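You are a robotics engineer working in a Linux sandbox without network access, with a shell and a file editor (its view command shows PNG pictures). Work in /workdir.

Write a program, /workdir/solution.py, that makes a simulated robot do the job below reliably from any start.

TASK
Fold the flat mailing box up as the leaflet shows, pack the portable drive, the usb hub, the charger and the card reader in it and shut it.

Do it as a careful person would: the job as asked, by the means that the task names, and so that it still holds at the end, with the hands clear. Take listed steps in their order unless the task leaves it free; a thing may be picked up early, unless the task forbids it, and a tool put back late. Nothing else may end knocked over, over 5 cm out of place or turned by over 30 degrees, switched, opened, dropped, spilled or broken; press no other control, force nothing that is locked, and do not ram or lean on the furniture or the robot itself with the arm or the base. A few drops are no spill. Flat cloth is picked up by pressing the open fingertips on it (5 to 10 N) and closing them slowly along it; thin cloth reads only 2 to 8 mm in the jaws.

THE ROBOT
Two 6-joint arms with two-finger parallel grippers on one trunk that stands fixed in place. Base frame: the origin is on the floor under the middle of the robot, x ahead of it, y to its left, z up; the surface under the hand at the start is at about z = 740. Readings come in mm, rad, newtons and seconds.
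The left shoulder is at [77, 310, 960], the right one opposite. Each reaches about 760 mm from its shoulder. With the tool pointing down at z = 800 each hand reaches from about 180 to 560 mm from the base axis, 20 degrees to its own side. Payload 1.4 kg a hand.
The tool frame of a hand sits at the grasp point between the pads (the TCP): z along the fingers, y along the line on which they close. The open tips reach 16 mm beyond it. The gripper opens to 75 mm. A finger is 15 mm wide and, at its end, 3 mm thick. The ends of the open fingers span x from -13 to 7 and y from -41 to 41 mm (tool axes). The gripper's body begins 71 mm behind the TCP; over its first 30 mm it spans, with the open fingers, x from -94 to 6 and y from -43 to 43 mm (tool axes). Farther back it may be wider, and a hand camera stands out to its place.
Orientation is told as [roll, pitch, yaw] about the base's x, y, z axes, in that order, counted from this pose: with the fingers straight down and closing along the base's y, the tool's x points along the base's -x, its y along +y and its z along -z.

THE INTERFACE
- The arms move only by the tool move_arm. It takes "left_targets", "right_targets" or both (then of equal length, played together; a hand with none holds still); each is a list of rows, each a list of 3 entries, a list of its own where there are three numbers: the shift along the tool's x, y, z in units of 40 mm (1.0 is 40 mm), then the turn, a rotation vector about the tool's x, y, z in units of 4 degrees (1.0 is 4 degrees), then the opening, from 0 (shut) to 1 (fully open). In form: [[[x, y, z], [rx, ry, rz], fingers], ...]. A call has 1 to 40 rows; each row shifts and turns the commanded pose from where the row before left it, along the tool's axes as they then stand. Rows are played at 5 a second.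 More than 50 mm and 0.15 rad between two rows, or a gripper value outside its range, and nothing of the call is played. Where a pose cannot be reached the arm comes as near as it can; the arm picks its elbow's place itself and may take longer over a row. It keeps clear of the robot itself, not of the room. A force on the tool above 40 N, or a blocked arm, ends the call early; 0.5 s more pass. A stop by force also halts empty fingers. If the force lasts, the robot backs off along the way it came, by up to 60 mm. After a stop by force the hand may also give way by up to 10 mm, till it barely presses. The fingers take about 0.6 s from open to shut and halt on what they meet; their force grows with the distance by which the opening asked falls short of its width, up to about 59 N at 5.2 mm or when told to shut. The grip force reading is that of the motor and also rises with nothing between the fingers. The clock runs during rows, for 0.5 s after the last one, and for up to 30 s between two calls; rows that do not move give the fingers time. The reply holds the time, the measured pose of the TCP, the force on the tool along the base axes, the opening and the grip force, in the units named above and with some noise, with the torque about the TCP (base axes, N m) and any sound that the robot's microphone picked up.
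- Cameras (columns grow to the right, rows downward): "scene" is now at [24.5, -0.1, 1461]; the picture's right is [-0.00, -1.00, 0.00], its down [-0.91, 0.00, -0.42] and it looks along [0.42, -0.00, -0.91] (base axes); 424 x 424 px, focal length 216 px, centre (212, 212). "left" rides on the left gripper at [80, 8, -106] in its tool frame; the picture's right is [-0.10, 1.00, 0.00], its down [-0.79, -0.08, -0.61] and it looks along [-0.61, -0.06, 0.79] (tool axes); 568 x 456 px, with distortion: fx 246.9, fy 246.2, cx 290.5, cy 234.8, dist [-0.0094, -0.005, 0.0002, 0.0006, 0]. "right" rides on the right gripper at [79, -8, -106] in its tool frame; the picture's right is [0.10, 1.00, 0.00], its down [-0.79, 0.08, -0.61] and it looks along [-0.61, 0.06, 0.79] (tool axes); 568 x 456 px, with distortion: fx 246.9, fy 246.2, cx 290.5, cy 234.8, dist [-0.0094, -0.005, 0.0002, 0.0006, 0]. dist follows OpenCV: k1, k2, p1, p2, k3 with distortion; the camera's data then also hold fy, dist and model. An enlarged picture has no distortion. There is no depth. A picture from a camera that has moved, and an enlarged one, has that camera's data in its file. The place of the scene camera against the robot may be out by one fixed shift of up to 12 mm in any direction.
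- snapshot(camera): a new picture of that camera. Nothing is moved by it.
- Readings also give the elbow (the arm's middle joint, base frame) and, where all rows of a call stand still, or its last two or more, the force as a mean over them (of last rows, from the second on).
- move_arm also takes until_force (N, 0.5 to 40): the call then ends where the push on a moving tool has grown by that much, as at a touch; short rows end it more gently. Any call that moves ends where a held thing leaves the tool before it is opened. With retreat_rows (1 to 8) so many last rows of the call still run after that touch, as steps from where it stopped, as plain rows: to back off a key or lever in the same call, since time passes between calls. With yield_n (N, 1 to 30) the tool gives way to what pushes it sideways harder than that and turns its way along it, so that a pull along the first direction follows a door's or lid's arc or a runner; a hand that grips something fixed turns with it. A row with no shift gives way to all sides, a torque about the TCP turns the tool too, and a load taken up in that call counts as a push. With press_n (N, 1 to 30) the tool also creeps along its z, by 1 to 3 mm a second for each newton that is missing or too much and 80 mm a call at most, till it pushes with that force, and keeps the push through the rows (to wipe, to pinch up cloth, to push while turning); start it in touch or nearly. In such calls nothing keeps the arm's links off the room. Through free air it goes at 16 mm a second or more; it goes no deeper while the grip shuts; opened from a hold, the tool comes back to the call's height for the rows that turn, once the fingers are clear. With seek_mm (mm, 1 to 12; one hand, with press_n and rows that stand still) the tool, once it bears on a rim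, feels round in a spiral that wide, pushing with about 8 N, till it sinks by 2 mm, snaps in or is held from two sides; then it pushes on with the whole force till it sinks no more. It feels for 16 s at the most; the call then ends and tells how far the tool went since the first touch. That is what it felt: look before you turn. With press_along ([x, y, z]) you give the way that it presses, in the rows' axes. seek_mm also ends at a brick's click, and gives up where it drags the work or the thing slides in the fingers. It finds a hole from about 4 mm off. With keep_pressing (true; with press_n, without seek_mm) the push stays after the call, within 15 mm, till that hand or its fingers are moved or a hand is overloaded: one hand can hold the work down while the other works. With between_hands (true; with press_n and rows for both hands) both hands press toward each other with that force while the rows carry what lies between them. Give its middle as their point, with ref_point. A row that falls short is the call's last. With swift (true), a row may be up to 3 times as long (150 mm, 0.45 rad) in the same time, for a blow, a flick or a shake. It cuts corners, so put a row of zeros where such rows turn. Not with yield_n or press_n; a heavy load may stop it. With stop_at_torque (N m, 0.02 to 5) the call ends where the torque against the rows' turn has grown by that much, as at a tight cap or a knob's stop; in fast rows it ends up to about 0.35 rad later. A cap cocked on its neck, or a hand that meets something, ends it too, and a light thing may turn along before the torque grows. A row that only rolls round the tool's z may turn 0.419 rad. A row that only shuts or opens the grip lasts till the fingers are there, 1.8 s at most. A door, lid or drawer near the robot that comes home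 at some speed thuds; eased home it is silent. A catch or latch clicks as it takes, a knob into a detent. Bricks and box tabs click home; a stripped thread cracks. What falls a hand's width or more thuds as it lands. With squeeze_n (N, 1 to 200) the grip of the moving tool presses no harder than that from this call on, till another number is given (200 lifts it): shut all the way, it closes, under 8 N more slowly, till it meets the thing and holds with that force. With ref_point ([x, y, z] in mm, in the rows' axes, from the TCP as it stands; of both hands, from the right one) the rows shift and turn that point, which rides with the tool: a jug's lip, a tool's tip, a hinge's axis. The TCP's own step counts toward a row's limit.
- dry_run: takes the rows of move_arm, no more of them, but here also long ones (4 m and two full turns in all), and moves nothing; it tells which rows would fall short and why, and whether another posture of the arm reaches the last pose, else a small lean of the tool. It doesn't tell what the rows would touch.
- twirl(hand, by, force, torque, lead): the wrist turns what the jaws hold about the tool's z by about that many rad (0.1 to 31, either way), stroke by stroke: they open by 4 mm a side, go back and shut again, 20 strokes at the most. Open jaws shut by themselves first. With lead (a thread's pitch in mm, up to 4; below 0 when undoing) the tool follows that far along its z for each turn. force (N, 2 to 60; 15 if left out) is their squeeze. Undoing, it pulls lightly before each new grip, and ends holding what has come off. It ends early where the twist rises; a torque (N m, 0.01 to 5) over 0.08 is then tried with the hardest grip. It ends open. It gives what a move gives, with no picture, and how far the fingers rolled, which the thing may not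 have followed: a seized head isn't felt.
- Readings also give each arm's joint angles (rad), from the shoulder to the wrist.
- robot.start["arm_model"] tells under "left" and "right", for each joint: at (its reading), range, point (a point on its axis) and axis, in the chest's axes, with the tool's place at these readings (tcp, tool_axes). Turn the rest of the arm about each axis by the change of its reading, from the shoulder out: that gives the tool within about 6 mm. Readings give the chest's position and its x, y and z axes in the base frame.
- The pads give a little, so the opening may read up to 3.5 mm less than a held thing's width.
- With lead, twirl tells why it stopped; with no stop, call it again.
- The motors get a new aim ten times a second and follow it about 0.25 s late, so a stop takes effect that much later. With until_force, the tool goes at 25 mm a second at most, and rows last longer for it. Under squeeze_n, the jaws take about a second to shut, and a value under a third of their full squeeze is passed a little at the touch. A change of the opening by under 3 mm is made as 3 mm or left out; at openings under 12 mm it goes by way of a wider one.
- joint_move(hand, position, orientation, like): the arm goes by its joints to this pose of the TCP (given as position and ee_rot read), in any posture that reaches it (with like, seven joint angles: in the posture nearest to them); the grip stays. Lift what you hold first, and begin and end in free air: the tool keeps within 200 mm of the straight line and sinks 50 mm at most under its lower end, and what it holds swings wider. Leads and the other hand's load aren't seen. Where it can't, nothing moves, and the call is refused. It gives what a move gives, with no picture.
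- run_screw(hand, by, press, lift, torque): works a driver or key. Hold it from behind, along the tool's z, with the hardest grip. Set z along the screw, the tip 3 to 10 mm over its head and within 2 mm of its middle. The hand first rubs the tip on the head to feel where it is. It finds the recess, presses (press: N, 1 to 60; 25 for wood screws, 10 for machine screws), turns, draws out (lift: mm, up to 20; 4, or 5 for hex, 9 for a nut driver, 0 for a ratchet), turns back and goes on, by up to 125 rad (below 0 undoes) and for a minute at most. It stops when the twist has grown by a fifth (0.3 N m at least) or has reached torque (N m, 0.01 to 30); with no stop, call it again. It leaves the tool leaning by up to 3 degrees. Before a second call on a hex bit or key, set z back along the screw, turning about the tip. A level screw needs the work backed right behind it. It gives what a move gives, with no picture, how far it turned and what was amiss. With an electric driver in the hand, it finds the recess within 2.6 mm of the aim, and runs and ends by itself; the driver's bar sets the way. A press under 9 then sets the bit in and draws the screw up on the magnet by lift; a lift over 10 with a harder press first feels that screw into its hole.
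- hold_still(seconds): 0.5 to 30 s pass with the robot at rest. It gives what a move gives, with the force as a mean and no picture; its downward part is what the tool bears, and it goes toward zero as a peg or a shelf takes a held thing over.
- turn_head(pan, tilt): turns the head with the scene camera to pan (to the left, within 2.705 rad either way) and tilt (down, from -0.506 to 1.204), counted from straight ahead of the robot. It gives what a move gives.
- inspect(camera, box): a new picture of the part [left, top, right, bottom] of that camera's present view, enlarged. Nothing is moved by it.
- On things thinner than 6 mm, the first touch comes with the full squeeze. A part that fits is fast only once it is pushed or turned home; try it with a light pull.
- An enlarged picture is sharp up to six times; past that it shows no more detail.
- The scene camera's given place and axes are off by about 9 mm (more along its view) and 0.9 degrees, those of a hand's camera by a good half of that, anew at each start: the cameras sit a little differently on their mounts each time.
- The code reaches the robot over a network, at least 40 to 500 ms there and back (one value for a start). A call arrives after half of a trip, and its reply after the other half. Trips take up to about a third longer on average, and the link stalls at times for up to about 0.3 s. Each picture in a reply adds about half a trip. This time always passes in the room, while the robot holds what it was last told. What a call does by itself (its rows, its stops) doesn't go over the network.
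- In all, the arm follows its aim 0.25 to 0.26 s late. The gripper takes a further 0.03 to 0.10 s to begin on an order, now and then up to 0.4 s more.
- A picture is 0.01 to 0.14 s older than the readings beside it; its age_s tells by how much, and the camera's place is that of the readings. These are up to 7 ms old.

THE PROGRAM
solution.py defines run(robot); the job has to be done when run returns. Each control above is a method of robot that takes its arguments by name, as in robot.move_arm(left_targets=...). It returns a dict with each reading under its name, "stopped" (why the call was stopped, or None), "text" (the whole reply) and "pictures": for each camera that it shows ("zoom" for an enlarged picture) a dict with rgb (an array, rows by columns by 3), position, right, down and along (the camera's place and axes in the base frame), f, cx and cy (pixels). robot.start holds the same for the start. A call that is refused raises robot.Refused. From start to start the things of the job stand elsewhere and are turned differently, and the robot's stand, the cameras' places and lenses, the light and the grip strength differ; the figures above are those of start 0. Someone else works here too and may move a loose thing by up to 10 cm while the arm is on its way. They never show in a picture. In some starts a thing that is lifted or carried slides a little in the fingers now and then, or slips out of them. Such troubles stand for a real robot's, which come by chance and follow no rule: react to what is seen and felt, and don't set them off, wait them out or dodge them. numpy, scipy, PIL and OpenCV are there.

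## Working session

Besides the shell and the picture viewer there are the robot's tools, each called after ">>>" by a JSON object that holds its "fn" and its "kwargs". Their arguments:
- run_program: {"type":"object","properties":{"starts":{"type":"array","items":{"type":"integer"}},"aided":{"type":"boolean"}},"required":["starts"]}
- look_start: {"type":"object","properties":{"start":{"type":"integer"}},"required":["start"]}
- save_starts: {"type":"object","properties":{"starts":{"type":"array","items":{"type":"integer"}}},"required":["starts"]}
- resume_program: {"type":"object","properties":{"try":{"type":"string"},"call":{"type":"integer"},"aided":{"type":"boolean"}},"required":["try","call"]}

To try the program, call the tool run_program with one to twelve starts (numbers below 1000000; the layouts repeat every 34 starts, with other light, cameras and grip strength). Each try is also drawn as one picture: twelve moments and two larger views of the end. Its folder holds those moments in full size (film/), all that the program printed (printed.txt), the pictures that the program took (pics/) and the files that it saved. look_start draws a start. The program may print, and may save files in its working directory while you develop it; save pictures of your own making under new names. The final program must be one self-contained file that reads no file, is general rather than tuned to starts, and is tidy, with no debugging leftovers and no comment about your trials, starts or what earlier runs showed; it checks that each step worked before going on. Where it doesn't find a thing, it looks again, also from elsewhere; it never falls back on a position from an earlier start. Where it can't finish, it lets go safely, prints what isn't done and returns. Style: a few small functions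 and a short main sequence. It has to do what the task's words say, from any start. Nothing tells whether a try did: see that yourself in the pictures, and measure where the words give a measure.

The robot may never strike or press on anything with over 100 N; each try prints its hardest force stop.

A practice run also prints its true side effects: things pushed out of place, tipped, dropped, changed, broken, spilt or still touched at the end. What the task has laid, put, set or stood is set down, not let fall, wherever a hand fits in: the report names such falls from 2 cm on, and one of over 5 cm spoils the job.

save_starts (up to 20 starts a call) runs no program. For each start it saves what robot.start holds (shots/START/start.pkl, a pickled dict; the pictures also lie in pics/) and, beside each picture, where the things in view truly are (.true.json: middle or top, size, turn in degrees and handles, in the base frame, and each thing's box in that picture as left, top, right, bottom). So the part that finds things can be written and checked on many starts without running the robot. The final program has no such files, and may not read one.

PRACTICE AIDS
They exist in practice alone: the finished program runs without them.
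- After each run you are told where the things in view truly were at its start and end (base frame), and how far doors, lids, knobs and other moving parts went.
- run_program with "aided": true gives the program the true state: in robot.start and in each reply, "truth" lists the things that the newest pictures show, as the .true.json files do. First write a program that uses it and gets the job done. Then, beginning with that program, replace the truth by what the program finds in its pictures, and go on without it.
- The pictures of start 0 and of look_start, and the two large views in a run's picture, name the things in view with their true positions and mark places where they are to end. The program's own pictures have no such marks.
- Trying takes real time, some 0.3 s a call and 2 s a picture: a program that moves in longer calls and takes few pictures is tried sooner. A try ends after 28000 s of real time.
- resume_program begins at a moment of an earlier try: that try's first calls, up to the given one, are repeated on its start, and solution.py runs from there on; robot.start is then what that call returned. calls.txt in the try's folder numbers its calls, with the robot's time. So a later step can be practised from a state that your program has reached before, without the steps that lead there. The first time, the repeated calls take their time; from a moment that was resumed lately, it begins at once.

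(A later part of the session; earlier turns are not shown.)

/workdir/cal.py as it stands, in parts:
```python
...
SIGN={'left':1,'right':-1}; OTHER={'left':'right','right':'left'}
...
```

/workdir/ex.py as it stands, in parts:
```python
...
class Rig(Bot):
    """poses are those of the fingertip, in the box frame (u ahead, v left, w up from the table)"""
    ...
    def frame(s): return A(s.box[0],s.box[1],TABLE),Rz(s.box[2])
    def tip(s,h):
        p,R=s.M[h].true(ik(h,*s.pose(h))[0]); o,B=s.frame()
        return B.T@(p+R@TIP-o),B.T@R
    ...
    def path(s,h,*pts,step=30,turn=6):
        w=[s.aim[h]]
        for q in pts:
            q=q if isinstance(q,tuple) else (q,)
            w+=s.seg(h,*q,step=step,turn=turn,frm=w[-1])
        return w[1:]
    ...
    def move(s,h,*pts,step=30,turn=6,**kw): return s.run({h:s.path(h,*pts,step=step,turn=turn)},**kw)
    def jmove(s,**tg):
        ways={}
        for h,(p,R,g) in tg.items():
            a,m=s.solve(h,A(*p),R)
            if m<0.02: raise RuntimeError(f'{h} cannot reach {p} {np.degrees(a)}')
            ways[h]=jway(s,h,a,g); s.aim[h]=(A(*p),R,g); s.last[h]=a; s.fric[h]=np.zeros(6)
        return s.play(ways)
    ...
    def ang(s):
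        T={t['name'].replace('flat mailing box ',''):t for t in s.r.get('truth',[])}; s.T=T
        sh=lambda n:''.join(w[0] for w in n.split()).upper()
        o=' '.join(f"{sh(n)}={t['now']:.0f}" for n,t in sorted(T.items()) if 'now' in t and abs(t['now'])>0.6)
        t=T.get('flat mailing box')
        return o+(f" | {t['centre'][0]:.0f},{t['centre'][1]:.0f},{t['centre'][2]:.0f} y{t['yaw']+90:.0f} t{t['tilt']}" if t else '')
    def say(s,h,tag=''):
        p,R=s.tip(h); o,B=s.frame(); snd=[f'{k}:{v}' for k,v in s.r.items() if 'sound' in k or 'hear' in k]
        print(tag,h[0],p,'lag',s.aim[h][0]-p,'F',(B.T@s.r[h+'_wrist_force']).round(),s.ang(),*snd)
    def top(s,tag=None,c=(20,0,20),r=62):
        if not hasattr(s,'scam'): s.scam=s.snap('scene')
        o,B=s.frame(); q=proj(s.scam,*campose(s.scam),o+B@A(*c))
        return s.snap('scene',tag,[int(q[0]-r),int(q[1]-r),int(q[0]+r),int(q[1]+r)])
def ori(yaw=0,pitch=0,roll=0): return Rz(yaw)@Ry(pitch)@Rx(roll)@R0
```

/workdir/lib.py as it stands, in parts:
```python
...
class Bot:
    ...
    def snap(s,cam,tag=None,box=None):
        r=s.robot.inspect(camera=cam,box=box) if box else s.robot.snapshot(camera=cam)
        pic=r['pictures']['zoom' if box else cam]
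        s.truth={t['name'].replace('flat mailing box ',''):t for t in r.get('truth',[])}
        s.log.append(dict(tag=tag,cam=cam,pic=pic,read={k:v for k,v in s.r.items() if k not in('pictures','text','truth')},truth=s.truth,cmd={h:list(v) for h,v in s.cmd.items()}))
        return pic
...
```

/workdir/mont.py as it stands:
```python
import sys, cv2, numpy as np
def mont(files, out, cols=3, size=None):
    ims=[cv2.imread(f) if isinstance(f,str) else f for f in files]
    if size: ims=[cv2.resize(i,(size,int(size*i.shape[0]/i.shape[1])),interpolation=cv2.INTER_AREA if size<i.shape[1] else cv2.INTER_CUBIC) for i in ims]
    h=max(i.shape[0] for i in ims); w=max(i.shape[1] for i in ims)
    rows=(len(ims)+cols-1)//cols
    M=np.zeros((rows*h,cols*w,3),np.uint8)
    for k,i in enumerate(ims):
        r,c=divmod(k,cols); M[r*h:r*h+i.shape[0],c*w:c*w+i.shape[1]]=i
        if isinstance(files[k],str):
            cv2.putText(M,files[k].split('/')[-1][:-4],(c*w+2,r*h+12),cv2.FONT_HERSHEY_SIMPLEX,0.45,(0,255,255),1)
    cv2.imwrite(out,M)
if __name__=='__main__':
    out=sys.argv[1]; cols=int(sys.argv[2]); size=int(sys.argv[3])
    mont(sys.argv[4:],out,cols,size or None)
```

View /workdir/tmp/a.png

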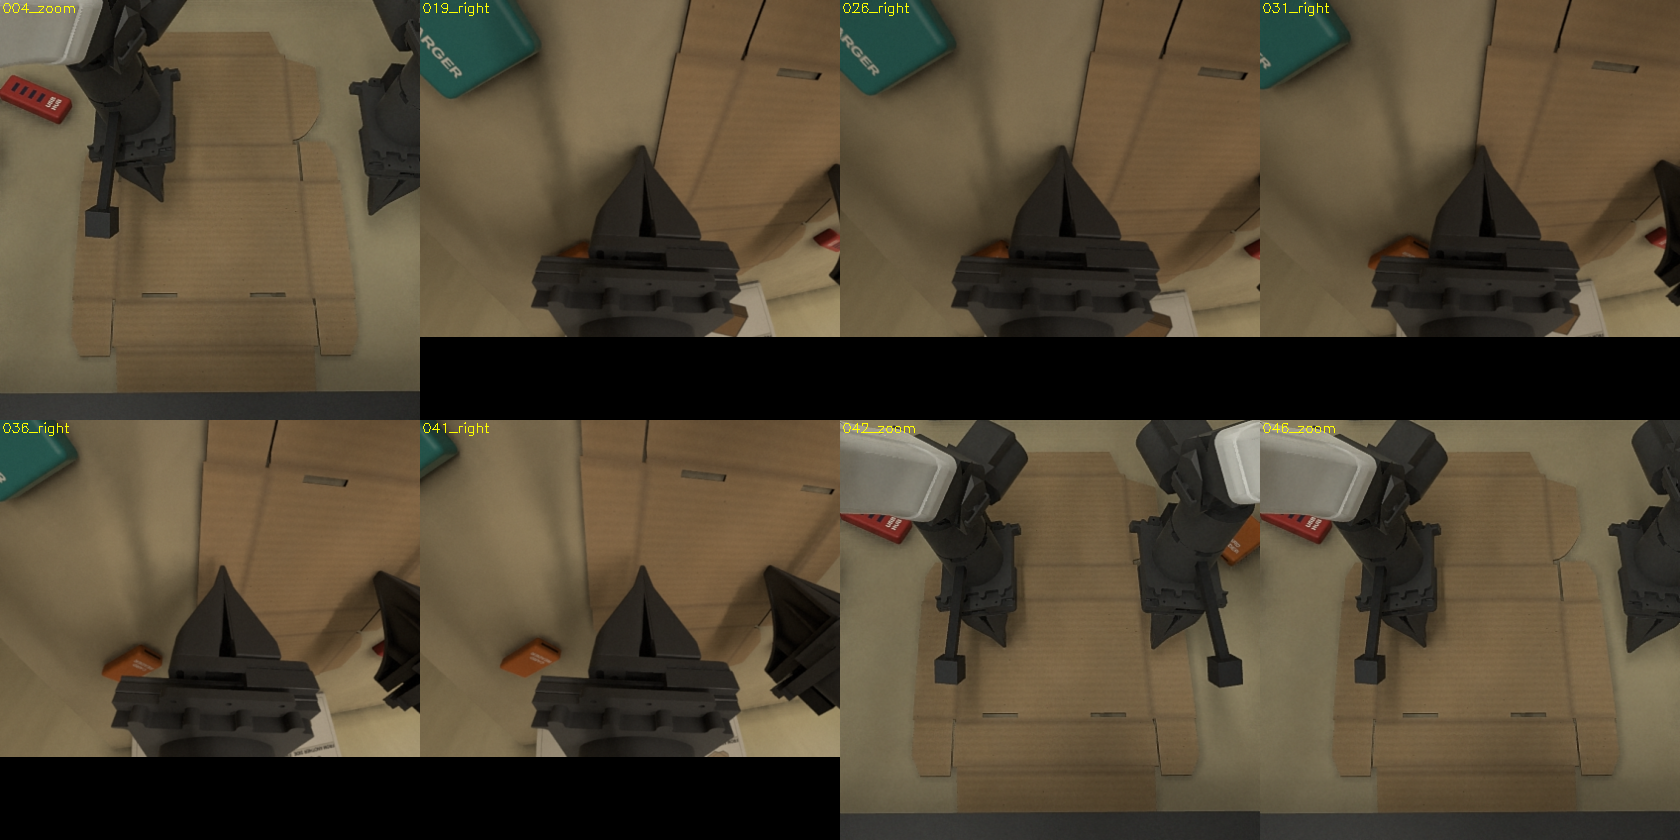

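```bash
cd /workdir; cat > solution.py <<'EOF'
import sys; sys.path.insert(0,'/workdir')
from ex import *
def run(robot):
    b=Rig(robot,'/workdir/cal0.pkl')
    robot.turn_head(pan=0,tilt=1.0)
    RL=ori(0,0,-15)
    b.jmove(left=((20,60,60),RL,0),right=((0,-158,60),ori(),0))
    b.top()
    b.move('left',A(20,60,12),A(20,60,-25),step=15); b.say('left')
    for name,R,off,push in (('roll0',ori(0,0,0),3,20),('roll10',ori(0,0,10),3,20),('roll25',ori(0,0,25),3,20),('edge',ori(-90,0,0),6.5,20),('edge15',Rx(12)@ori(-90,0,0),6.5,20)):
        print(name)
        v0=-146.7-off
        b.move('right',(A(0,v0-10,60),R))
        b.move('right',A(0,v0-5,12),A(0,v0-5,-3),step=10); z=b.tip('right')[0][2]; b.say('right')
        b.move('right',A(0,v0-5,z-1),A(0,v0+push,z-1),step=4); b.say('right')
        b.snap('right')
        for a in (4,8,14,22,35):
            r=45.2+off-push*(1-a/45)
            b.move('right',A(0,-101.5-r*np.cos(np.radians(a)),z+45*np.sin(np.radians(a))),step=3); b.say('right',a)
        b.snap('right')
        b.move('right',A(0,-170,25),step=8); b.say('right','off')
        b.move('right',A(0,-170,60),(A(0,-130,60),ori()),A(0,-135,-5),A(0,-135,40)); b.say('right','flat')
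EOF
cat > last.sh <<'EOF'
#!/bin/bash
# last.sh [cols size] : montage of the newest run's pictures
d=$(ls -d runs/* | tail -1); python3 mont.py tmp/a.png ${1:-4} ${2:-400} $(ls $d/pics/*.png | grep -v /000_ | tail -n ${3:-16}); echo $d; head -n ${4:-0} $d/printed.txt
EOF
chmod +x last.sh
```

```text
(no output)
```

>>> {"fn": "run_program", "kwargs": {"starts": [0], "aided": true}}

```text
start 0: the program ran to its end; ended at 102 s after 65 calls; force stops 1, the hardest at 40 N; side effects: parcel is still touched; picture: runs/009_start0/film.png
truly, at the start (base frame, mm): flat mailing box middle [350.0, -32.0, 741.0], turned -90.0 degrees; portable drive middle [295.0, 263.0, 748.0], turned -107.0 degrees; flat mailing box inside top [352.0, -32.0, 743.0], turned -90.0 degrees; usb hub middle [529.0, 177.0, 749.0], turned -27.0 degrees; charger middle [278.0, -281.0, 750.0], turned 28.0 degrees; card reader middle [498.0, -258.0, 748.0], turned -143.0 degrees; key brush middle [245.0, 445.0, 781.0], turned -90.0 degrees; lens pen middle [245.0, 505.0, 773.0], turned -90.0 degrees; flat mailing box right side middle [350.0, -156.0, 741.0], turned to 0.0 degrees (shut 90.0, open 0.0); flat mailing box right front ear middle [253.0, -156.0, 741.0], turned to -0.0 degrees (shut 90.0, open 0.0); air bulb middle [245.0, 385.0, 784.0], turned -90.0 degrees; flat mailing box front wall middle [256.0, -32.0, 741.0], turned to -0.0 degrees (shut 90.0, open 0.0); flat mailing box wall top middle [230.0, -32.0, 741.0], turned to -0.0 degrees (shut 90.0, open 0.0); flat mailing box inner wall middle [205.0, -32.0, 741.0], turned to 0.0 degrees (shut 90.0, open 0.0); flat mailing box right back ear middle [444.0, -156.0, 741.0], turned to 0.0 degrees (shut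 90.0, open 0.0); flat mailing box back wall middle [445.0, -32.0, 741.0], turned to -0.0 degrees (shut 90.0, open 0.0)
truly, at the end (base frame, mm): flat mailing box middle [353.0, -14.0, 741.0], turned -92.0 degrees; portable drive middle [295.0, 263.0, 748.0], turned -107.0 degrees; flat mailing box inside top [355.0, -14.0, 743.0], turned -92.0 degrees; usb hub middle [529.0, 177.0, 749.0], turned -27.0 degrees; charger middle [278.0, -281.0, 750.0], turned 28.0 degrees; card reader middle [498.0, -258.0, 748.0], turned -143.0 degrees; flat mailing box right side middle [349.0, -138.0, 741.0], turned to -0.0 degrees (shut 90.0, open 0.0); flat mailing box left side middle [358.0, 111.0, 742.0], turned to 0.1 degrees (shut 90.0, open 0.0); flat mailing box back wall middle [448.0, -17.0, 741.0], turned to -0.0 degrees (shut 90.0, open 0.0); flat mailing box right back ear middle [443.0, -140.0, 742.0], turned to 0.9 degrees (shut 90.0, open 0.0); flat mailing box left back ear middle [451.0, 107.0, 742.0], turned to 0.1 degrees (shut 90.0, open 0.0); flat mailing box right front ear middle [253.0, -134.0, 742.0], turned to 0.7 degrees (shut 90.0, open 0.0); flat mailing box front wall middle [259.0, -10.0, 742.0], turned to 0.0 degrees (shut 90.0, open 0.0); flat mailing box left front ear middle [261.0, 114.0, 742.0], turned to 0.0 degrees (shut 90.0, open 0.0); flat mailing box wall top middle [233.0, -10.0, 742.0], turned to -0.0 degrees (shut 90.0, open 0.0); flat mailing box inner wall middle [208.0, -9.0, 742.0], turned to -0.0 degrees (shut 90.0, open 0.0)
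truly, parts that move: flat mailing box right side turns from 90 (shut) to 0 (open) degrees: 0 at the start, 0 to 4 on the way, -0 at the end; flat mailing box right front ear turns from 90 (shut) to 0 (open) degrees: -0 at the start, -0 to 0.7 on the way, 0.7 at the end; flat mailing box front wall turns from 90 (shut) to 0 (open) degrees: -0 at the start, -0 to -0 on the way, 0 at the end; flat mailing box wall top turns from 90 (shut) to 0 (open) degrees: -0 at the start, -0 to -0 on the way, -0 at the end; flat mailing box inner wall turns from 90 (shut) to 0 (open) degrees: 0 at the start, 0 to 0 on the way, -0 at the end; flat mailing box right back ear turns from 90 (shut) to 0 (open) degrees: 0 at the start, 0 to 0.9 on the way, 0.9 at the end; flat mailing box back wall turns from 90 (shut) to 0 (open) degrees: -0 at the start, -0 to 0.1 on the way, -0 at the end; flat mailing box left side turns from 90 (shut) to 0 (open) degrees: 0 at the start, 0 to 0.1 on the way, 0.1 at the end
 r [  -0.8 -139.8    6.9] lag [0.8 6.8 1.2] F [ 1.  0. -1.] RBE=1 RFE=1 | 350,-33,741 y0 t0
14 r [   2.1 -137.9   12.8] lag [-2.1  3.  -0.1] F [ 0.  0. -1.] RBE=1 RFE=1 | 350,-33,741 y0 t0
22 r [   0.9 -139.2   18.5] lag [-0.9  2.4  0.2] F [ 1.  0. -1.] RBE=1 RFE=1 | 350,-33,741 y0 t0
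35 r [   0.9 -139.5   26.9] lag [-0.9  2.2  0.8] F [-1. -0. -0.] RBE=1 RFE=1 | 350,-33,741 y0 t0
off r [  -1.9 -168.8   24.7] lag [ 1.9 -1.2  0.3] F [-0. -0.  1.] RBE=1 RFE=1 | 350,-33,741 y0 t0
flat r [  -0.5 -135.9   40.2] lag [ 0.5  0.9 -0.2] F [ 0.  1. -1.] RBE=1 RFE=1 | 350,-33,741 y0 t0
edge
STOP stopped in row 7 (right hand): the force on the tool passed its limit at 40 N (the readings are from after the stop); the commanded pose is now the measured one
 r [  -1.9 -158.7    2.2] lag [0. 0. 0.] F [-0.  0.  1.] RBE=1 RFE=1 | 350,-34,741 y0 t0
 r [  -2.2 -134.9    1.8] lag [ 2.2  1.7 -0.6] F [-1. -1.  2.] RBE=1 RFE=1 | 353,-15,742 y-2 t0
4 r [   0.7 -135.2    6.4] lag [-0.7  0.3 -1.1] F [ 1.  0. -1.] RBE=1 RFE=1 | 353,-13,742 y-2 t0
8 r [   1.3 -136.3    9.4] lag [-1.3 -0.2 -1. ] F [ 1.  1. -0.] RBE=1 RFE=1 | 353,-13,742 y-2 t0
14 r [   1.5 -137.9   13.2] lag [-1.5 -0.4 -0.1] F [-0.  0. -1.] RBE=1 RFE=1 | 353,-13,742 y-2 t0
22 r [   1.3 -140.2   18.7] lag [-1.3  0.2  0.4] F [ 1.  1. -1.] RBE=1 RFE=1 | 353,-13,742 y-2 t0
35 r [   0.2 -141.4   27.4] lag [-0.2  1.2  0.6] F [-1.  1. -0.] RBE=1 RFE=1 | 353,-13,742 y-2 t0
off r [  -1.5 -171.5   23.4] lag [1.5 1.5 1.6] F [0. 0. 0.] RBE=1 RFE=1 | 353,-13,742 y-2 t0
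flat r [   0.2 -133.    40.7] lag [-0.2 -2.  -0.7] F [1. 0. 0.] RBE=1 RFE=1 | 353,-13,742 y-2 t0
edge15
 r [  -2.3 -155.9    3.1] lag [ 2.3 -2.3 -6.1] F [-1. -2.  8.] RBE=1 RFE=1 | 353,-14,742 y-2 t0
 r [   2.4 -133.3    2.9] lag [-2.4  0.1 -0.8] F [-2. -2.  3.] RBE=1 RFE=1 | 353,-13,741 y-2 t0
4 r [   0.6 -135.1    5.6] lag [-0.6  0.2  0.6] F [ 0.  0. -1.] RBE=1 RFE=1 | 353,-13,741 y-2 t0
8 r [   1.4 -135.3    8.7] lag [-1.4 -1.1  0.7] F [ 0.  0. -0.] RBE=1 RFE=1 | 353,-13,741 y-2 t0
14 r [   1.3 -137.5   13.2] lag [-1.3 -0.8  0.8] F [-1.  1. -1.] RBE=1 RFE=1 | 353,-13,741 y-2 t0
22 r [   1.5 -138.3   20.1] lag [-1.5 -1.6 -0.2] F [ 0. -0. -1.] RBE=1 RFE=1 | 353,-13,741 y-2 t0
35 r [   0.9 -139.7   29.9] lag [-0.9 -0.5 -0.9] F [ 1.  0. -1.] RBE=1 RFE=1 | 353,-14,741 y-2 t0
off r [  -4.  -168.6   22.8] lag [ 4.  -1.4  2.2] F [-1. -0.  0.] RBE=1 RFE=1 | 353,-14,741 y-2 t0
flat r [  -0.5 -134.    39.9] lag [ 0.5 -1.   0.1] F [-0.  0. -1.] RBE=1 RFE=1 | 353,-14,741 y-2 t0
```

```bash
cd /workdir; ./last.sh 5 320 10 22
```

```text
runs/009_start0
 l [18.6 60.3  2.9] lag [  1.4  -0.3 -27.9] F [-1.  5. 14.]  | 350,-32,741 y0 t0
roll0
 r [  -2.3 -154.4    1.2] lag [ 2.3 -0.3 -4.2] F [ 1. -0.  5.]  | 350,-32,741 y0 t0
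 r [  -1.7 -146.     1.3] lag [ 1.7 16.3 -1.1] F [-1. -5.  2.]  | 350,-32,741 y0 t0
4 r [  -1.2 -146.5    2.7] lag [ 1.2 15.1  1.7] F [ 1. -3. -2.] RS=1 | 350,-32,741 y0 t0
8 r [  -1.4 -146.     5.6] lag [ 1.4 13.   1.9] F [ 2. -2. -1.] RS=4 | 350,-32,741 y0 t0
14 r [  -0.4 -138.7   13.1] lag [ 0.4  3.8 -1. ] F [ 2. -0. -1.] RS=1 | 350,-32,741 y0 t0
22 r [  -1.5 -140.1   17.4] lag [1.5 3.4 0.7] F [0. 1. 0.] RS=1 | 350,-32,741 y0 t0
35 r [   0.7 -139.3   28.1] lag [-0.7  2.  -1. ] F [ 1. -0. -0.] RS=1 | 350,-32,741 y0 t0
off r [  -0.3 -171.8   24.6] lag [0.3 1.8 0.4] F [ 1. -0. -0.] RS=1 | 350,-32,741 y0 t0
flat r [  -0.5 -135.    41.1] lag [ 0.5 -0.  -1.1] F [-0. -0. -2.]  | 350,-32,741 y0 t0
roll10
 r [  -2.1 -153.9    1.1] lag [ 2.1 -0.8 -4.1] F [ 0. -1.  9.]  | 350,-33,741 y0 t0
 r [  -1.8 -146.2    1.8] lag [ 1.8 16.5 -1.7] F [-0. -5.  4.]  | 350,-33,741 y0 t0
4 r [  -1.2 -146.7    2.9] lag [ 1.2 15.3  1.3] F [ 1. -1. -1.] RS=1 | 350,-33,741 y0 t0
8 r [  -1.3 -146.7    4.4] lag [ 1.3 13.7  2.9] F [-1. -2. -2.] RS=3 | 350,-33,741 y0 t0
14 r [   0.7 -139.6   12.4] lag [-0.7  4.7 -0.4] F [ 0. -0. -0.] RS=1 | 350,-33,741 y0 t0
22 r [   0.4 -140.1   17.1] lag [-0.4  3.4  0.8] F [-0.  0. -0.] RS=1 | 350,-33,741 y0 t0
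35 r [   1.3 -140.    26.3] lag [-1.3  2.6  0.6] F [-0. -1.  0.] RS=1 | 350,-33,741 y0 t0
off r [  -0.6 -170.3   24.5] lag [0.6 0.3 0.5] F [ 1.  0. -0.] RS=1 | 350,-33,741 y0 t0
flat r [   0.1 -134.6   40.5] lag [-0.1 -0.4 -0.5] F [-1. -0. -1.] RBE=1 RFE=1 | 350,-33,741 y0 t0
roll25
```

View /workdir/tmp/a.png

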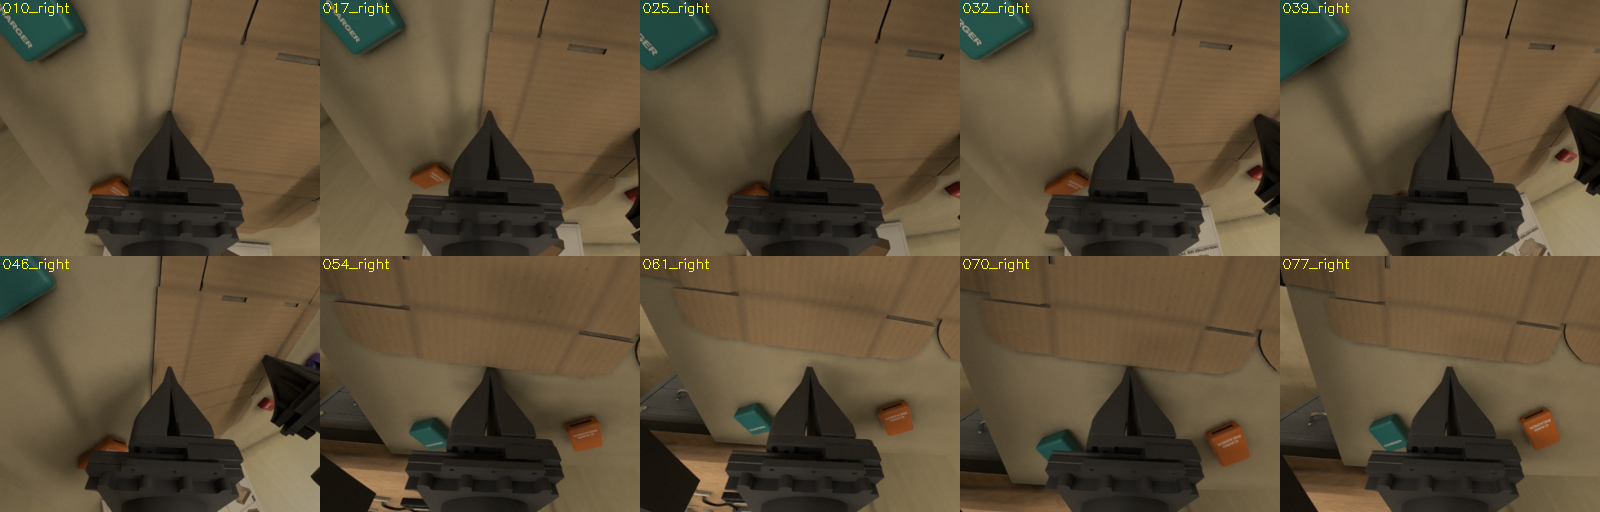

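```bash
cd /workdir; sed -n 22,28p runs/009_start0/printed.txt; cat > solution.py <<'EOF'
import sys; sys.path.insert(0,'/workdir')
from ex import *
def run(robot):
    b=Rig(robot,'/workdir/cal0.pkl')
    robot.turn_head(pan=0,tilt=1.0)
    RL=ori(0,0,-15)
    b.jmove(left=((20,60,60),RL,0),right=((0,-158,60),ori(),0))
    b.top()
    b.move('left',A(20,60,12),A(20,60,-35),step=15); b.say('left')
    for name,R,push,st in (('roll0',ori(0,0,0),25,8),('roll0',ori(0,0,0),40,8),('roll10',ori(0,0,10),40,8),('roll10',ori(0,0,10),40,2),('roll-10',ori(0,0,-5),40,8)):
        print(name,push,st)
        v0=-149
        b.move('right',(A(0,v0-10,60),R))
        b.move('right',A(0,v0-5,12),A(0,v0-5,-3),step=10); z=b.tip('right')[0][2]
        b.run({'right':b.path('right',A(0,v0-5,z-1),A(0,v0+push,z-2),step=5),'left':b.path('left',A(20,60-push*0.5,-35),step=2)}); b.say('right')
        b.move('right',A(0,v0+push,z+22),step=st); b.say('right')
        b.snap('right')
        b.run({'right':b.path('right',A(0,-170,25),step=8),'left':b.path('left',A(20,60,-35),step=4)}); b.say('right','off')
        b.move('right',A(0,-170,70),(A(0,-100,70),ori()),A(0,-125,40),A(0,-135,-5),A(0,-135,40)); b.say('right','flat')
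EOF
```

```text
roll25
 r [  -1.7 -153.4    1.8] lag [ 1.7 -1.3 -4.8] F [-2. -2.  7.] RBE=1 RFE=1 | 350,-33,741 y0 t0
 r [  -0.9 -146.2    2.3] lag [ 0.9 16.5 -1.5] F [-1. -8.  7.] RBE=1 RFE=1 | 350,-33,741 y0 t0
4 r [  -0.8 -146.7    2.7] lag [ 0.8 15.3  2.3] F [-0. -4.  0.] RBE=1 RFE=1 | 350,-33,741 y0 t0
8 r [  -0.8 -139.8    6.9] lag [0.8 6.8 1.2] F [ 1.  0. -1.] RBE=1 RFE=1 | 350,-33,741 y0 t0
14 r [   2.1 -137.9   12.8] lag [-2.1  3.  -0.1] F [ 0.  0. -1.] RBE=1 RFE=1 | 350,-33,741 y0 t0
22 r [   0.9 -139.2   18.5] lag [-0.9  2.4  0.2] F [ 1.  0. -1.] RBE=1 RFE=1 | 350,-33,741 y0 t0
```

>>> {"fn": "run_program", "kwargs": {"starts": [0], "aided": true}}

```text
start 0: the program ran to its end; ended at 75 s after 40 calls; force stops 0; side effects: parcel is still touched; picture: runs/010_start0/film.png
truly, at the start (base frame, mm): flat mailing box middle [350.0, -32.0, 741.0], turned -90.0 degrees; portable drive middle [295.0, 263.0, 748.0], turned -107.0 degrees; flat mailing box inside top [352.0, -32.0, 743.0], turned -90.0 degrees; usb hub middle [529.0, 177.0, 749.0], turned -27.0 degrees; charger middle [278.0, -281.0, 750.0], turned 28.0 degrees; card reader middle [498.0, -258.0, 748.0], turned -143.0 degrees; key brush middle [245.0, 445.0, 781.0], turned -90.0 degrees; lens pen middle [245.0, 505.0, 773.0], turned -90.0 degrees; flat mailing box right side middle [350.0, -156.0, 741.0], turned to 0.0 degrees (shut 90.0, open 0.0); flat mailing box right front ear middle [253.0, -156.0, 741.0], turned to -0.0 degrees (shut 90.0, open 0.0); air bulb middle [245.0, 385.0, 784.0], turned -90.0 degrees; flat mailing box front wall middle [256.0, -32.0, 741.0], turned to -0.0 degrees (shut 90.0, open 0.0); flat mailing box wall top middle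 [230.0, -32.0, 741.0], turned to -0.0 degrees (shut 90.0, open 0.0); flat mailing box inner wall middle [205.0, -32.0, 741.0], turned to 0.0 degrees (shut 90.0, open 0.0); flat mailing box right back ear middle [444.0, -156.0, 741.0], turned to 0.0 degrees (shut 90.0, open 0.0); flat mailing box back wall middle [445.0, -32.0, 741.0], turned to -0.0 degrees (shut 90.0, open 0.0)
truly, at the end (base frame, mm): flat mailing box middle [352.0, -45.0, 741.0], turned -90.0 degrees; portable drive middle [295.0, 263.0, 748.0], turned -107.0 degrees; flat mailing box inside top [354.0, -45.0, 743.0], turned -90.0 degrees; usb hub middle [529.0, 177.0, 749.0], turned -27.0 degrees; charger middle [278.0, -281.0, 750.0], turned 28.0 degrees; card reader middle [498.0, -258.0, 748.0], turned -143.0 degrees; flat mailing box right side middle [351.0, -169.0, 742.0], turned to 0.0 degrees (shut 90.0, open 0.0); flat mailing box left side middle [353.0, 79.0, 742.0], turned to 0.1 degrees (shut 90.0, open 0.0); flat mailing box left back ear middle [447.0, 78.0, 742.0], turned to 0.1 degrees (shut 90.0, open 0.0); flat mailing box back wall middle [447.0, -46.0, 741.0], turned to 0.1 degrees (shut 90.0, open 0.0); flat mailing box right back ear middle [445.0, -170.0, 742.0], turned to 1.4 degrees (shut 90.0, open 0.0); flat mailing box right front ear middle [255.0, -169.0, 742.0], turned to 1.4 degrees (shut 90.0, open 0.0); flat mailing box left front ear middle [257.0, 79.0, 742.0], turned to -0.0 degrees (shut 90.0, open 0.0); flat mailing box front wall middle [258.0, -45.0, 742.0], turned to 0.0 degrees (shut 90.0, open 0.0); flat mailing box wall top middle [232.0, -44.0, 742.0], turned to -0.0 degrees (shut 90.0, open 0.0); flat mailing box left lid wing middle [539.0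, 67.0, 742.0], turned to 0.0 degrees (shut 90.0, open 0.0)
truly, parts that move: flat mailing box right side turns from 90 (shut) to 0 (open) degrees: 0 at the start, -0.1 to 0.2 on the way, 0 at the end; flat mailing box right front ear turns from 90 (shut) to 0 (open) degrees: -0 at the start, -0 to 1.4 on the way, 1.4 at the end; flat mailing box front wall turns from 90 (shut) to 0 (open) degrees: -0 at the start, -0 to -0 on the way, 0 at the end; flat mailing box wall top turns from 90 (shut) to 0 (open) degrees: -0 at the start, -0 to -0 on the way, -0 at the end; flat mailing box inner wall turns from 90 (shut) to 0 (open) degrees: 0 at the start, 0 to 0 on the way, 0 at the end; flat mailing box right back ear turns from 90 (shut) to 0 (open) degrees: 0 at the start, 0 to 1.4 on the way, 1.4 at the end; flat mailing box back wall turns from 90 (shut) to 0 (open) degrees: -0 at the start, -0 to 0.1 on the way, 0.1 at the end; flat mailing box left side turns from 90 (shut) to 0 (open) degrees: 0 at the start, 0 to 0.1 on the way, 0.1 at the end
 l [19.  59.8  3. ] lag [  1.    0.2 -38. ] F [-0.  6. 18.]  | 350,-32,741 y0 t0
roll0 25 8
 r [  -3.5 -145.9    1.3] lag [ 3.5 21.9 -2.2] F [-1. -6.  3.]  | 350,-32,741 y0 t0
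 r [   0.2 -124.4   23.7] lag [-0.2  0.4 -0.6] F [ 1. -1. -1.]  | 350,-32,741 y0 t0
off r [  -1.1 -171.8   24.7] lag [1.1 1.8 0.3] F [0. 0. 0.]  | 350,-33,741 y0 t0
flat r [   1.3 -134.3   41.4] lag [-1.3 -0.7 -1.4] F [ 1. -0. -1.]  | 350,-33,741 y0 t0
roll0 40 8
 r [  -2.  -146.2    1.3] lag [ 2.  37.2 -2.3] F [ 0. -9.  3.]  | 351,-33,741 y0 t0
 r [  -2.2 -114.3   24.5] lag [ 2.2  5.3 -1.4] F [-1.  0.  0.]  | 351,-36,741 y0 t0
off r [  -0.8 -171.6   23.3] lag [0.8 1.6 1.7] F [1. 0. 0.]  | 352,-42,741 y0 t0
flat r [  -0.8 -134.6   39.4] lag [ 0.8 -0.4  0.6] F [ 1.  0. -0.] RBE=1 RFE=1 | 352,-42,741 y0 t0
roll10 40 8
 r [  -0.6 -119.1    4.3] lag [ 0.6 10.1 -2.2] F [-1. -0.  4.] RBE=1 | 352,-42,741 y0 t0
 r [   0.1 -109.4   25.3] lag [-0.1  0.4  0.8] F [-0. -0. -1.] RBE=1 | 352,-43,741 y0 t0
off r [  -1.6 -170.4   24.1] lag [1.6 0.4 0.9] F [ 1. -1. -0.] RBE=1 | 352,-43,741 y0 t0
flat r [  -0.6 -133.5   41.1] lag [ 0.6 -1.5 -1.1] F [ 0.  0. -2.] RBE=1 RFE=1 | 352,-43,741 y-1 t0
roll10 40 2
 r [   0.7 -118.8    4.1] lag [-0.7  9.8 -2.1] F [ 0. -3.  4.] RBE=1 RFE=1 | 352,-43,741 y0 t0
 r [   0.9 -110.8   24.7] lag [-0.9  1.8  1.4] F [ 0. -1. -1.] RBE=1 RFE=1 | 352,-44,741 y0 t0
off r [  -0.9 -169.5   24.2] lag [ 0.9 -0.5  0.8] F [ 1. -0. -0.] RBE=1 RFE=1 | 352,-44,741 y0 t0
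flat r [   0.6 -134.7   40.4] lag [-0.6 -0.3 -0.4] F [-1.  1. -1.] RBE=1 RFE=1 | 352,-44,741 y0 t0
roll-10 40 8
 r [  -1.4 -114.1    4.1] lag [ 1.4  5.1 -2.3] F [-1. -2.  0.] RBE=1 RFE=1 | 352,-45,741 y0 t0
 r [   1.1 -108.6   26. ] lag [-1.1 -0.4 -0.3] F [-1. -0. -1.] RBE=1 RFE=1 | 352,-45,741 y0 t0
off r [  -1.4 -170.5   24.2] lag [1.4 0.5 0.8] F [ 1. -0. -1.] RBE=1 RFE=1 | 352,-45,741 y0 t0
flat r [   0.9 -134.    41.5] lag [-0.9 -1.  -1.5] F [-0.  1. -1.] RBE=1 RFE=1 | 352,-45,741 y0 t0
```

```bash
cd /workdir; cat >> ex.py <<'EOF'
def sync(b):
    """practice only: follow the true box"""
    b.ang(); t=b.T.get('flat mailing box')
    if t is None: return
    now=A(t['centre'][0],t['centre'][1],t['yaw']+90)
    if not hasattr(b,'t0'): b.t0=now; b.box0=b.box.copy(); return
    setbox(b,b.box0+now-b.t0)
def setbox(b,new):
    o,B=b.frame(); b.box=A(*new); o2,B2=b.frame()
    for h in SIGN:
        p,R,g=b.aim[h]; b.aim[h]=(B2.T@(o+B@p-o2),B2.T@B@R,g)
EOF
cat > solution.py <<'EOF'
import sys; sys.path.insert(0,'/workdir')
from ex import *
def run(robot):
    b=Rig(robot,'/workdir/cal0.pkl')
    robot.turn_head(pan=0,tilt=1.0)
    RL=ori(0,0,-25)
    b.jmove(left=((20,70,60),RL,0),right=((0,-158,60),ori(),0))
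    b.top(); b.move('left'and'left',A(20,70,50)); sync(b)
    b.move('left',A(20,70,12),A(20,70,-35),step=15); b.say('left')
    for name,R,g,push,st in (('pad5',ori(0,0,5),1,20,1),('pad15',ori(0,0,15),1,20,1),('pad30',ori(0,0,30),1,20,1),('roll5',ori(0,0,5),0,30,1)):
        print(name,push,st); sync(b)
        off=R@A(0,37.5,0) if g else A(0,-3,0)
        P=lambda v,z:A(0,v,z)+off
        v0=-146.7
        b.move('right',(P(v0-10,60),R,g))
        b.move('right',P(v0-5,12),P(v0-5,-3),step=10); z=b.tip('right')[0][2]-off[2]
        b.move('right',P(v0-5,z-1),P(v0+push,z-2),step=4); b.say('right',round(z,1))
        b.snap('right')
        for dz in (3,6,10,15,22):
            b.move('right',P(v0+push,z+dz),step=st); b.say('right')
            if b.T['right side']['now']<2 and dz>8: break
        b.move('right',P(-170,25),step=8); b.say('right','off')
        if b.T['right side']['now']>2:
            b.move('right',A(0,-170,70),(A(0,-100,70),ori(),0),A(0,-125,40),A(0,-135,-2),A(0,-135,40)); b.say('right','flat')
EOF
```

```text
(no output)
```

>>> {"fn": "run_program", "kwargs": {"starts": [0], "aided": true}}

```text
start 0: the program ran to its end; ended at 64 s after 41 calls; force stops 0; side effects: parcel is still touched; picture: runs/011_start0/film.png
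truly, at the start (base frame, mm): flat mailing box middle [350.0, -32.0, 741.0], turned -90.0 degrees; portable drive middle [295.0, 263.0, 748.0], turned -107.0 degrees; flat mailing box inside top [352.0, -32.0, 743.0], turned -90.0 degrees; usb hub middle [529.0, 177.0, 749.0], turned -27.0 degrees; charger middle [278.0, -281.0, 750.0], turned 28.0 degrees; card reader middle [498.0, -258.0, 748.0], turned -143.0 degrees; key brush middle [245.0, 445.0, 781.0], turned -90.0 degrees; lens pen middle [245.0, 505.0, 773.0], turned -90.0 degrees; flat mailing box right side middle [350.0, -156.0, 741.0], turned to 0.0 degrees (shut 90.0, open 0.0); flat mailing box right front ear middle [253.0, -156.0, 741.0], turned to -0.0 degrees (shut 90.0, open 0.0); air bulb middle [245.0, 385.0, 784.0], turned -90.0 degrees; flat mailing box front wall middle [256.0, -32.0, 741.0], turned to -0.0 degrees (shut 90.0, open 0.0); flat mailing box wall top middle [230.0, -32.0, 741.0], turned to -0.0 degrees (shut 90.0, open 0.0); flat mailing box inner wall middle [205.0, -32.0, 741.0], turned to 0.0 degrees (shut 90.0, open 0.0); flat mailing box right back ear middle [444.0, -156.0, 741.0], turned to 0.0 degrees (shut 90.0, open 0.0); flat mailing box back wall middle [445.0, -32.0, 741.0], turned to -0.0 degrees (shut 90.0, open 0.0)
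truly, at the end (base frame, mm): flat mailing box middle [355.0, -47.0, 741.0], turned -90.0 degrees; portable drive middle [295.0, 263.0, 748.0], turned -107.0 degrees; flat mailing box inside top [357.0, -47.0, 743.0], turned -90.0 degrees; usb hub middle [529.0, 177.0, 749.0], turned -27.0 degrees; charger middle [278.0, -281.0, 750.0], turned 28.0 degrees; card reader middle [498.0, -258.0, 748.0], turned -143.0 degrees; flat mailing box left side middle [356.0, 77.0, 742.0], turned to 0.2 degrees (shut 90.0, open 0.0); flat mailing box right side middle [354.0, -171.0, 742.0], turned to 0.1 degrees (shut 90.0, open 0.0); flat mailing box left back ear middle [450.0, 76.0, 742.0], turned to 0.2 degrees (shut 90.0, open 0.0); flat mailing box back wall middle [449.0, -48.0, 741.0], turned to 0.1 degrees (shut 90.0, open 0.0); flat mailing box right back ear middle [448.0, -172.0, 742.0], turned to 0.1 degrees (shut 90.0, open 0.0); flat mailing box right front ear middle [257.0, -170.0, 742.0], turned to -0.0 degrees (shut 90.0, open 0.0); flat mailing box left front ear middle [260.0, 78.0, 742.0], turned to -0.0 degrees (shut 90.0, open 0.0); flat mailing box front wall middle [261.0, -46.0, 742.0], turned to 0.1 degrees (shut 90.0, open 0.0); flat mailing box wall top middle [235.0, -46.0, 742.0], turned to -0.0 degrees (shut 90.0, open 0.0); flat mailing box left lid wing middle [542.0, 65.0, 742.0], turned to 0.0 degrees (shut 90.0, open 0.0)
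truly, parts that move: flat mailing box right side turns from 90 (shut) to 0 (open) degrees: 0 at the start, 0 to 9.5 on the way, 0.1 at the end; flat mailing box right front ear turns from 90 (shut) to 0 (open) degrees: -0 at the start, -0 to -0 on the way, -0 at the end; flat mailing box front wall turns from 90 (shut) to 0 (open) degrees: -0 at the start, -0 to 0.1 on the way, 0.1 at the end; flat mailing box wall top turns from 90 (shut) to 0 (open) degrees: -0 at the start, -0 to -0 on the way, -0 at the end; flat mailing box inner wall turns from 90 (shut) to 0 (open) degrees: 0 at the start, 0 to 0 on the way, -0 at the end; flat mailing box right back ear turns from 90 (shut) to 0 (open) degrees: 0 at the start, 0 to 0.1 on the way, 0.1 at the end; flat mailing box back wall turns from 90 (shut) to 0 (open) degrees: -0 at the start, -0 to 0.1 on the way, 0.1 at the end; flat mailing box left side turns from 90 (shut) to 0 (open) degrees: 0 at the start, 0 to 0.2 on the way, 0.2 at the end
 l [23.2 58.8  2.4] lag [ -3.2  11.2 -37.4] F [-2.  6. 16.]  | 355,-45,741 y0 t0
pad5 20 1
1.2 r [  -1.4 -106.2    2.8] lag [ 1.4 16.9 -0.4] F [-1. -6.  3.]  | 355,-45,741 y0 t0
 r [  -1.1 -106.     4.4] lag [ 1.1 16.6  3.1] F [ 1. -4. -1.] RS=2 | 355,-45,741 y0 t0
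 r [  -1.1 -106.     6.5] lag [ 1.1 16.6  4. ] F [ 1. -4. -3.] RS=5 | 355,-45,741 y0 t0
 r [ -3.6 -92.5  13.9] lag [3.6 3.2 0.6] F [-1. -1. -1.]  | 355,-45,741 y0 t0
off r [  -2.9 -134.2   27.2] lag [2.9 1.5 1.1] F [ 1.  2. -0.]  | 355,-45,741 y0 t0
pad15 20 1
2.0 r [  -0.7 -107.6    9.2] lag [ 0.7 17.1  0.4] F [-0. -6.  3.]  | 355,-46,741 y0 t0
 r [  -0.9 -107.3   10.3] lag [ 0.9 16.8  4.4] F [ 1. -4. -1.] RS=1 | 355,-46,741 y0 t0
 r [  -0.7 -107.3   11.3] lag [ 0.7 16.8  6.4] F [ 1. -5. -2.] RS=2 | 355,-46,741 y0 t0
 r [  -0.6 -107.7   14.6] lag [ 0.6 17.2  7.1] F [ 0. -2. -2.] RS=6 | 355,-46,741 y0 t0
 r [  0.9 -93.3  25.5] lag [-0.9  2.9  1.2] F [-1. -1. -1.]  | 355,-46,741 y0 t0
off r [  -3.  -134.5   33. ] lag [3.  0.8 1.7] F [ 1.  1. -0.]  | 355,-46,741 y0 t0
pad30 20 1
2.3 r [   0.1 -115.3   19. ] lag [-0.1 21.   0. ] F [-1. -8. 11.]  | 355,-46,741 y0 t0
 r [   0.8 -110.6   19.9] lag [-0.8 16.4  4.2] F [ 1. -4. -0.]  | 355,-46,741 y0 t0
 r [   0.9 -110.6   20. ] lag [-0.9 16.4  7.1] F [ 0. -4. -2.]  | 355,-46,741 y0 t0
 r [ -1.4 -97.7  28.3] lag [1.4 3.4 2.7] F [ 0. -1. -2.] RS=1 | 355,-46,741 y0 t0
off r [   0.2 -138.6   42.8] lag [-0.2  1.1  1. ] F [-1.  1. -1.] RS=1 | 355,-46,741 y0 t0
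roll5 30 1
1.0 r [  -0.3 -146.     1.1] lag [ 0.3 26.3 -2.1] F [ 0. -6.  3.]  | 355,-47,741 y0 t0
 r [  -0.1 -146.     1.8] lag [ 0.1 26.3  2.2] F [ 1. -6. -1.]  | 355,-47,741 y0 t0
 r [   0.2 -145.8    3.3] lag [-0.2 26.1  3.6] F [ 1. -5. -2.] RS=2 | 355,-47,741 y0 t0
 r [  -0.  -145.7    6.2] lag [ 0.  26.   4.7] F [-0. -5. -2.] RS=6 | 355,-47,741 y0 t0
 r [   0.  -145.2    9. ] lag [-0.  25.5  6.9] F [ 0. -5. -2.] RS=10 | 355,-47,742 y0 t0
 r [   0.5 -120.7   21.7] lag [-0.5  1.   1.3] F [ 1.  0. -1.]  | 355,-47,741 y0 t0
off r [  -0.8 -174.2   23.3] lag [0.8 1.2 1.7] F [ 1.  1. -0.]  | 355,-47,741 y0 t0
```

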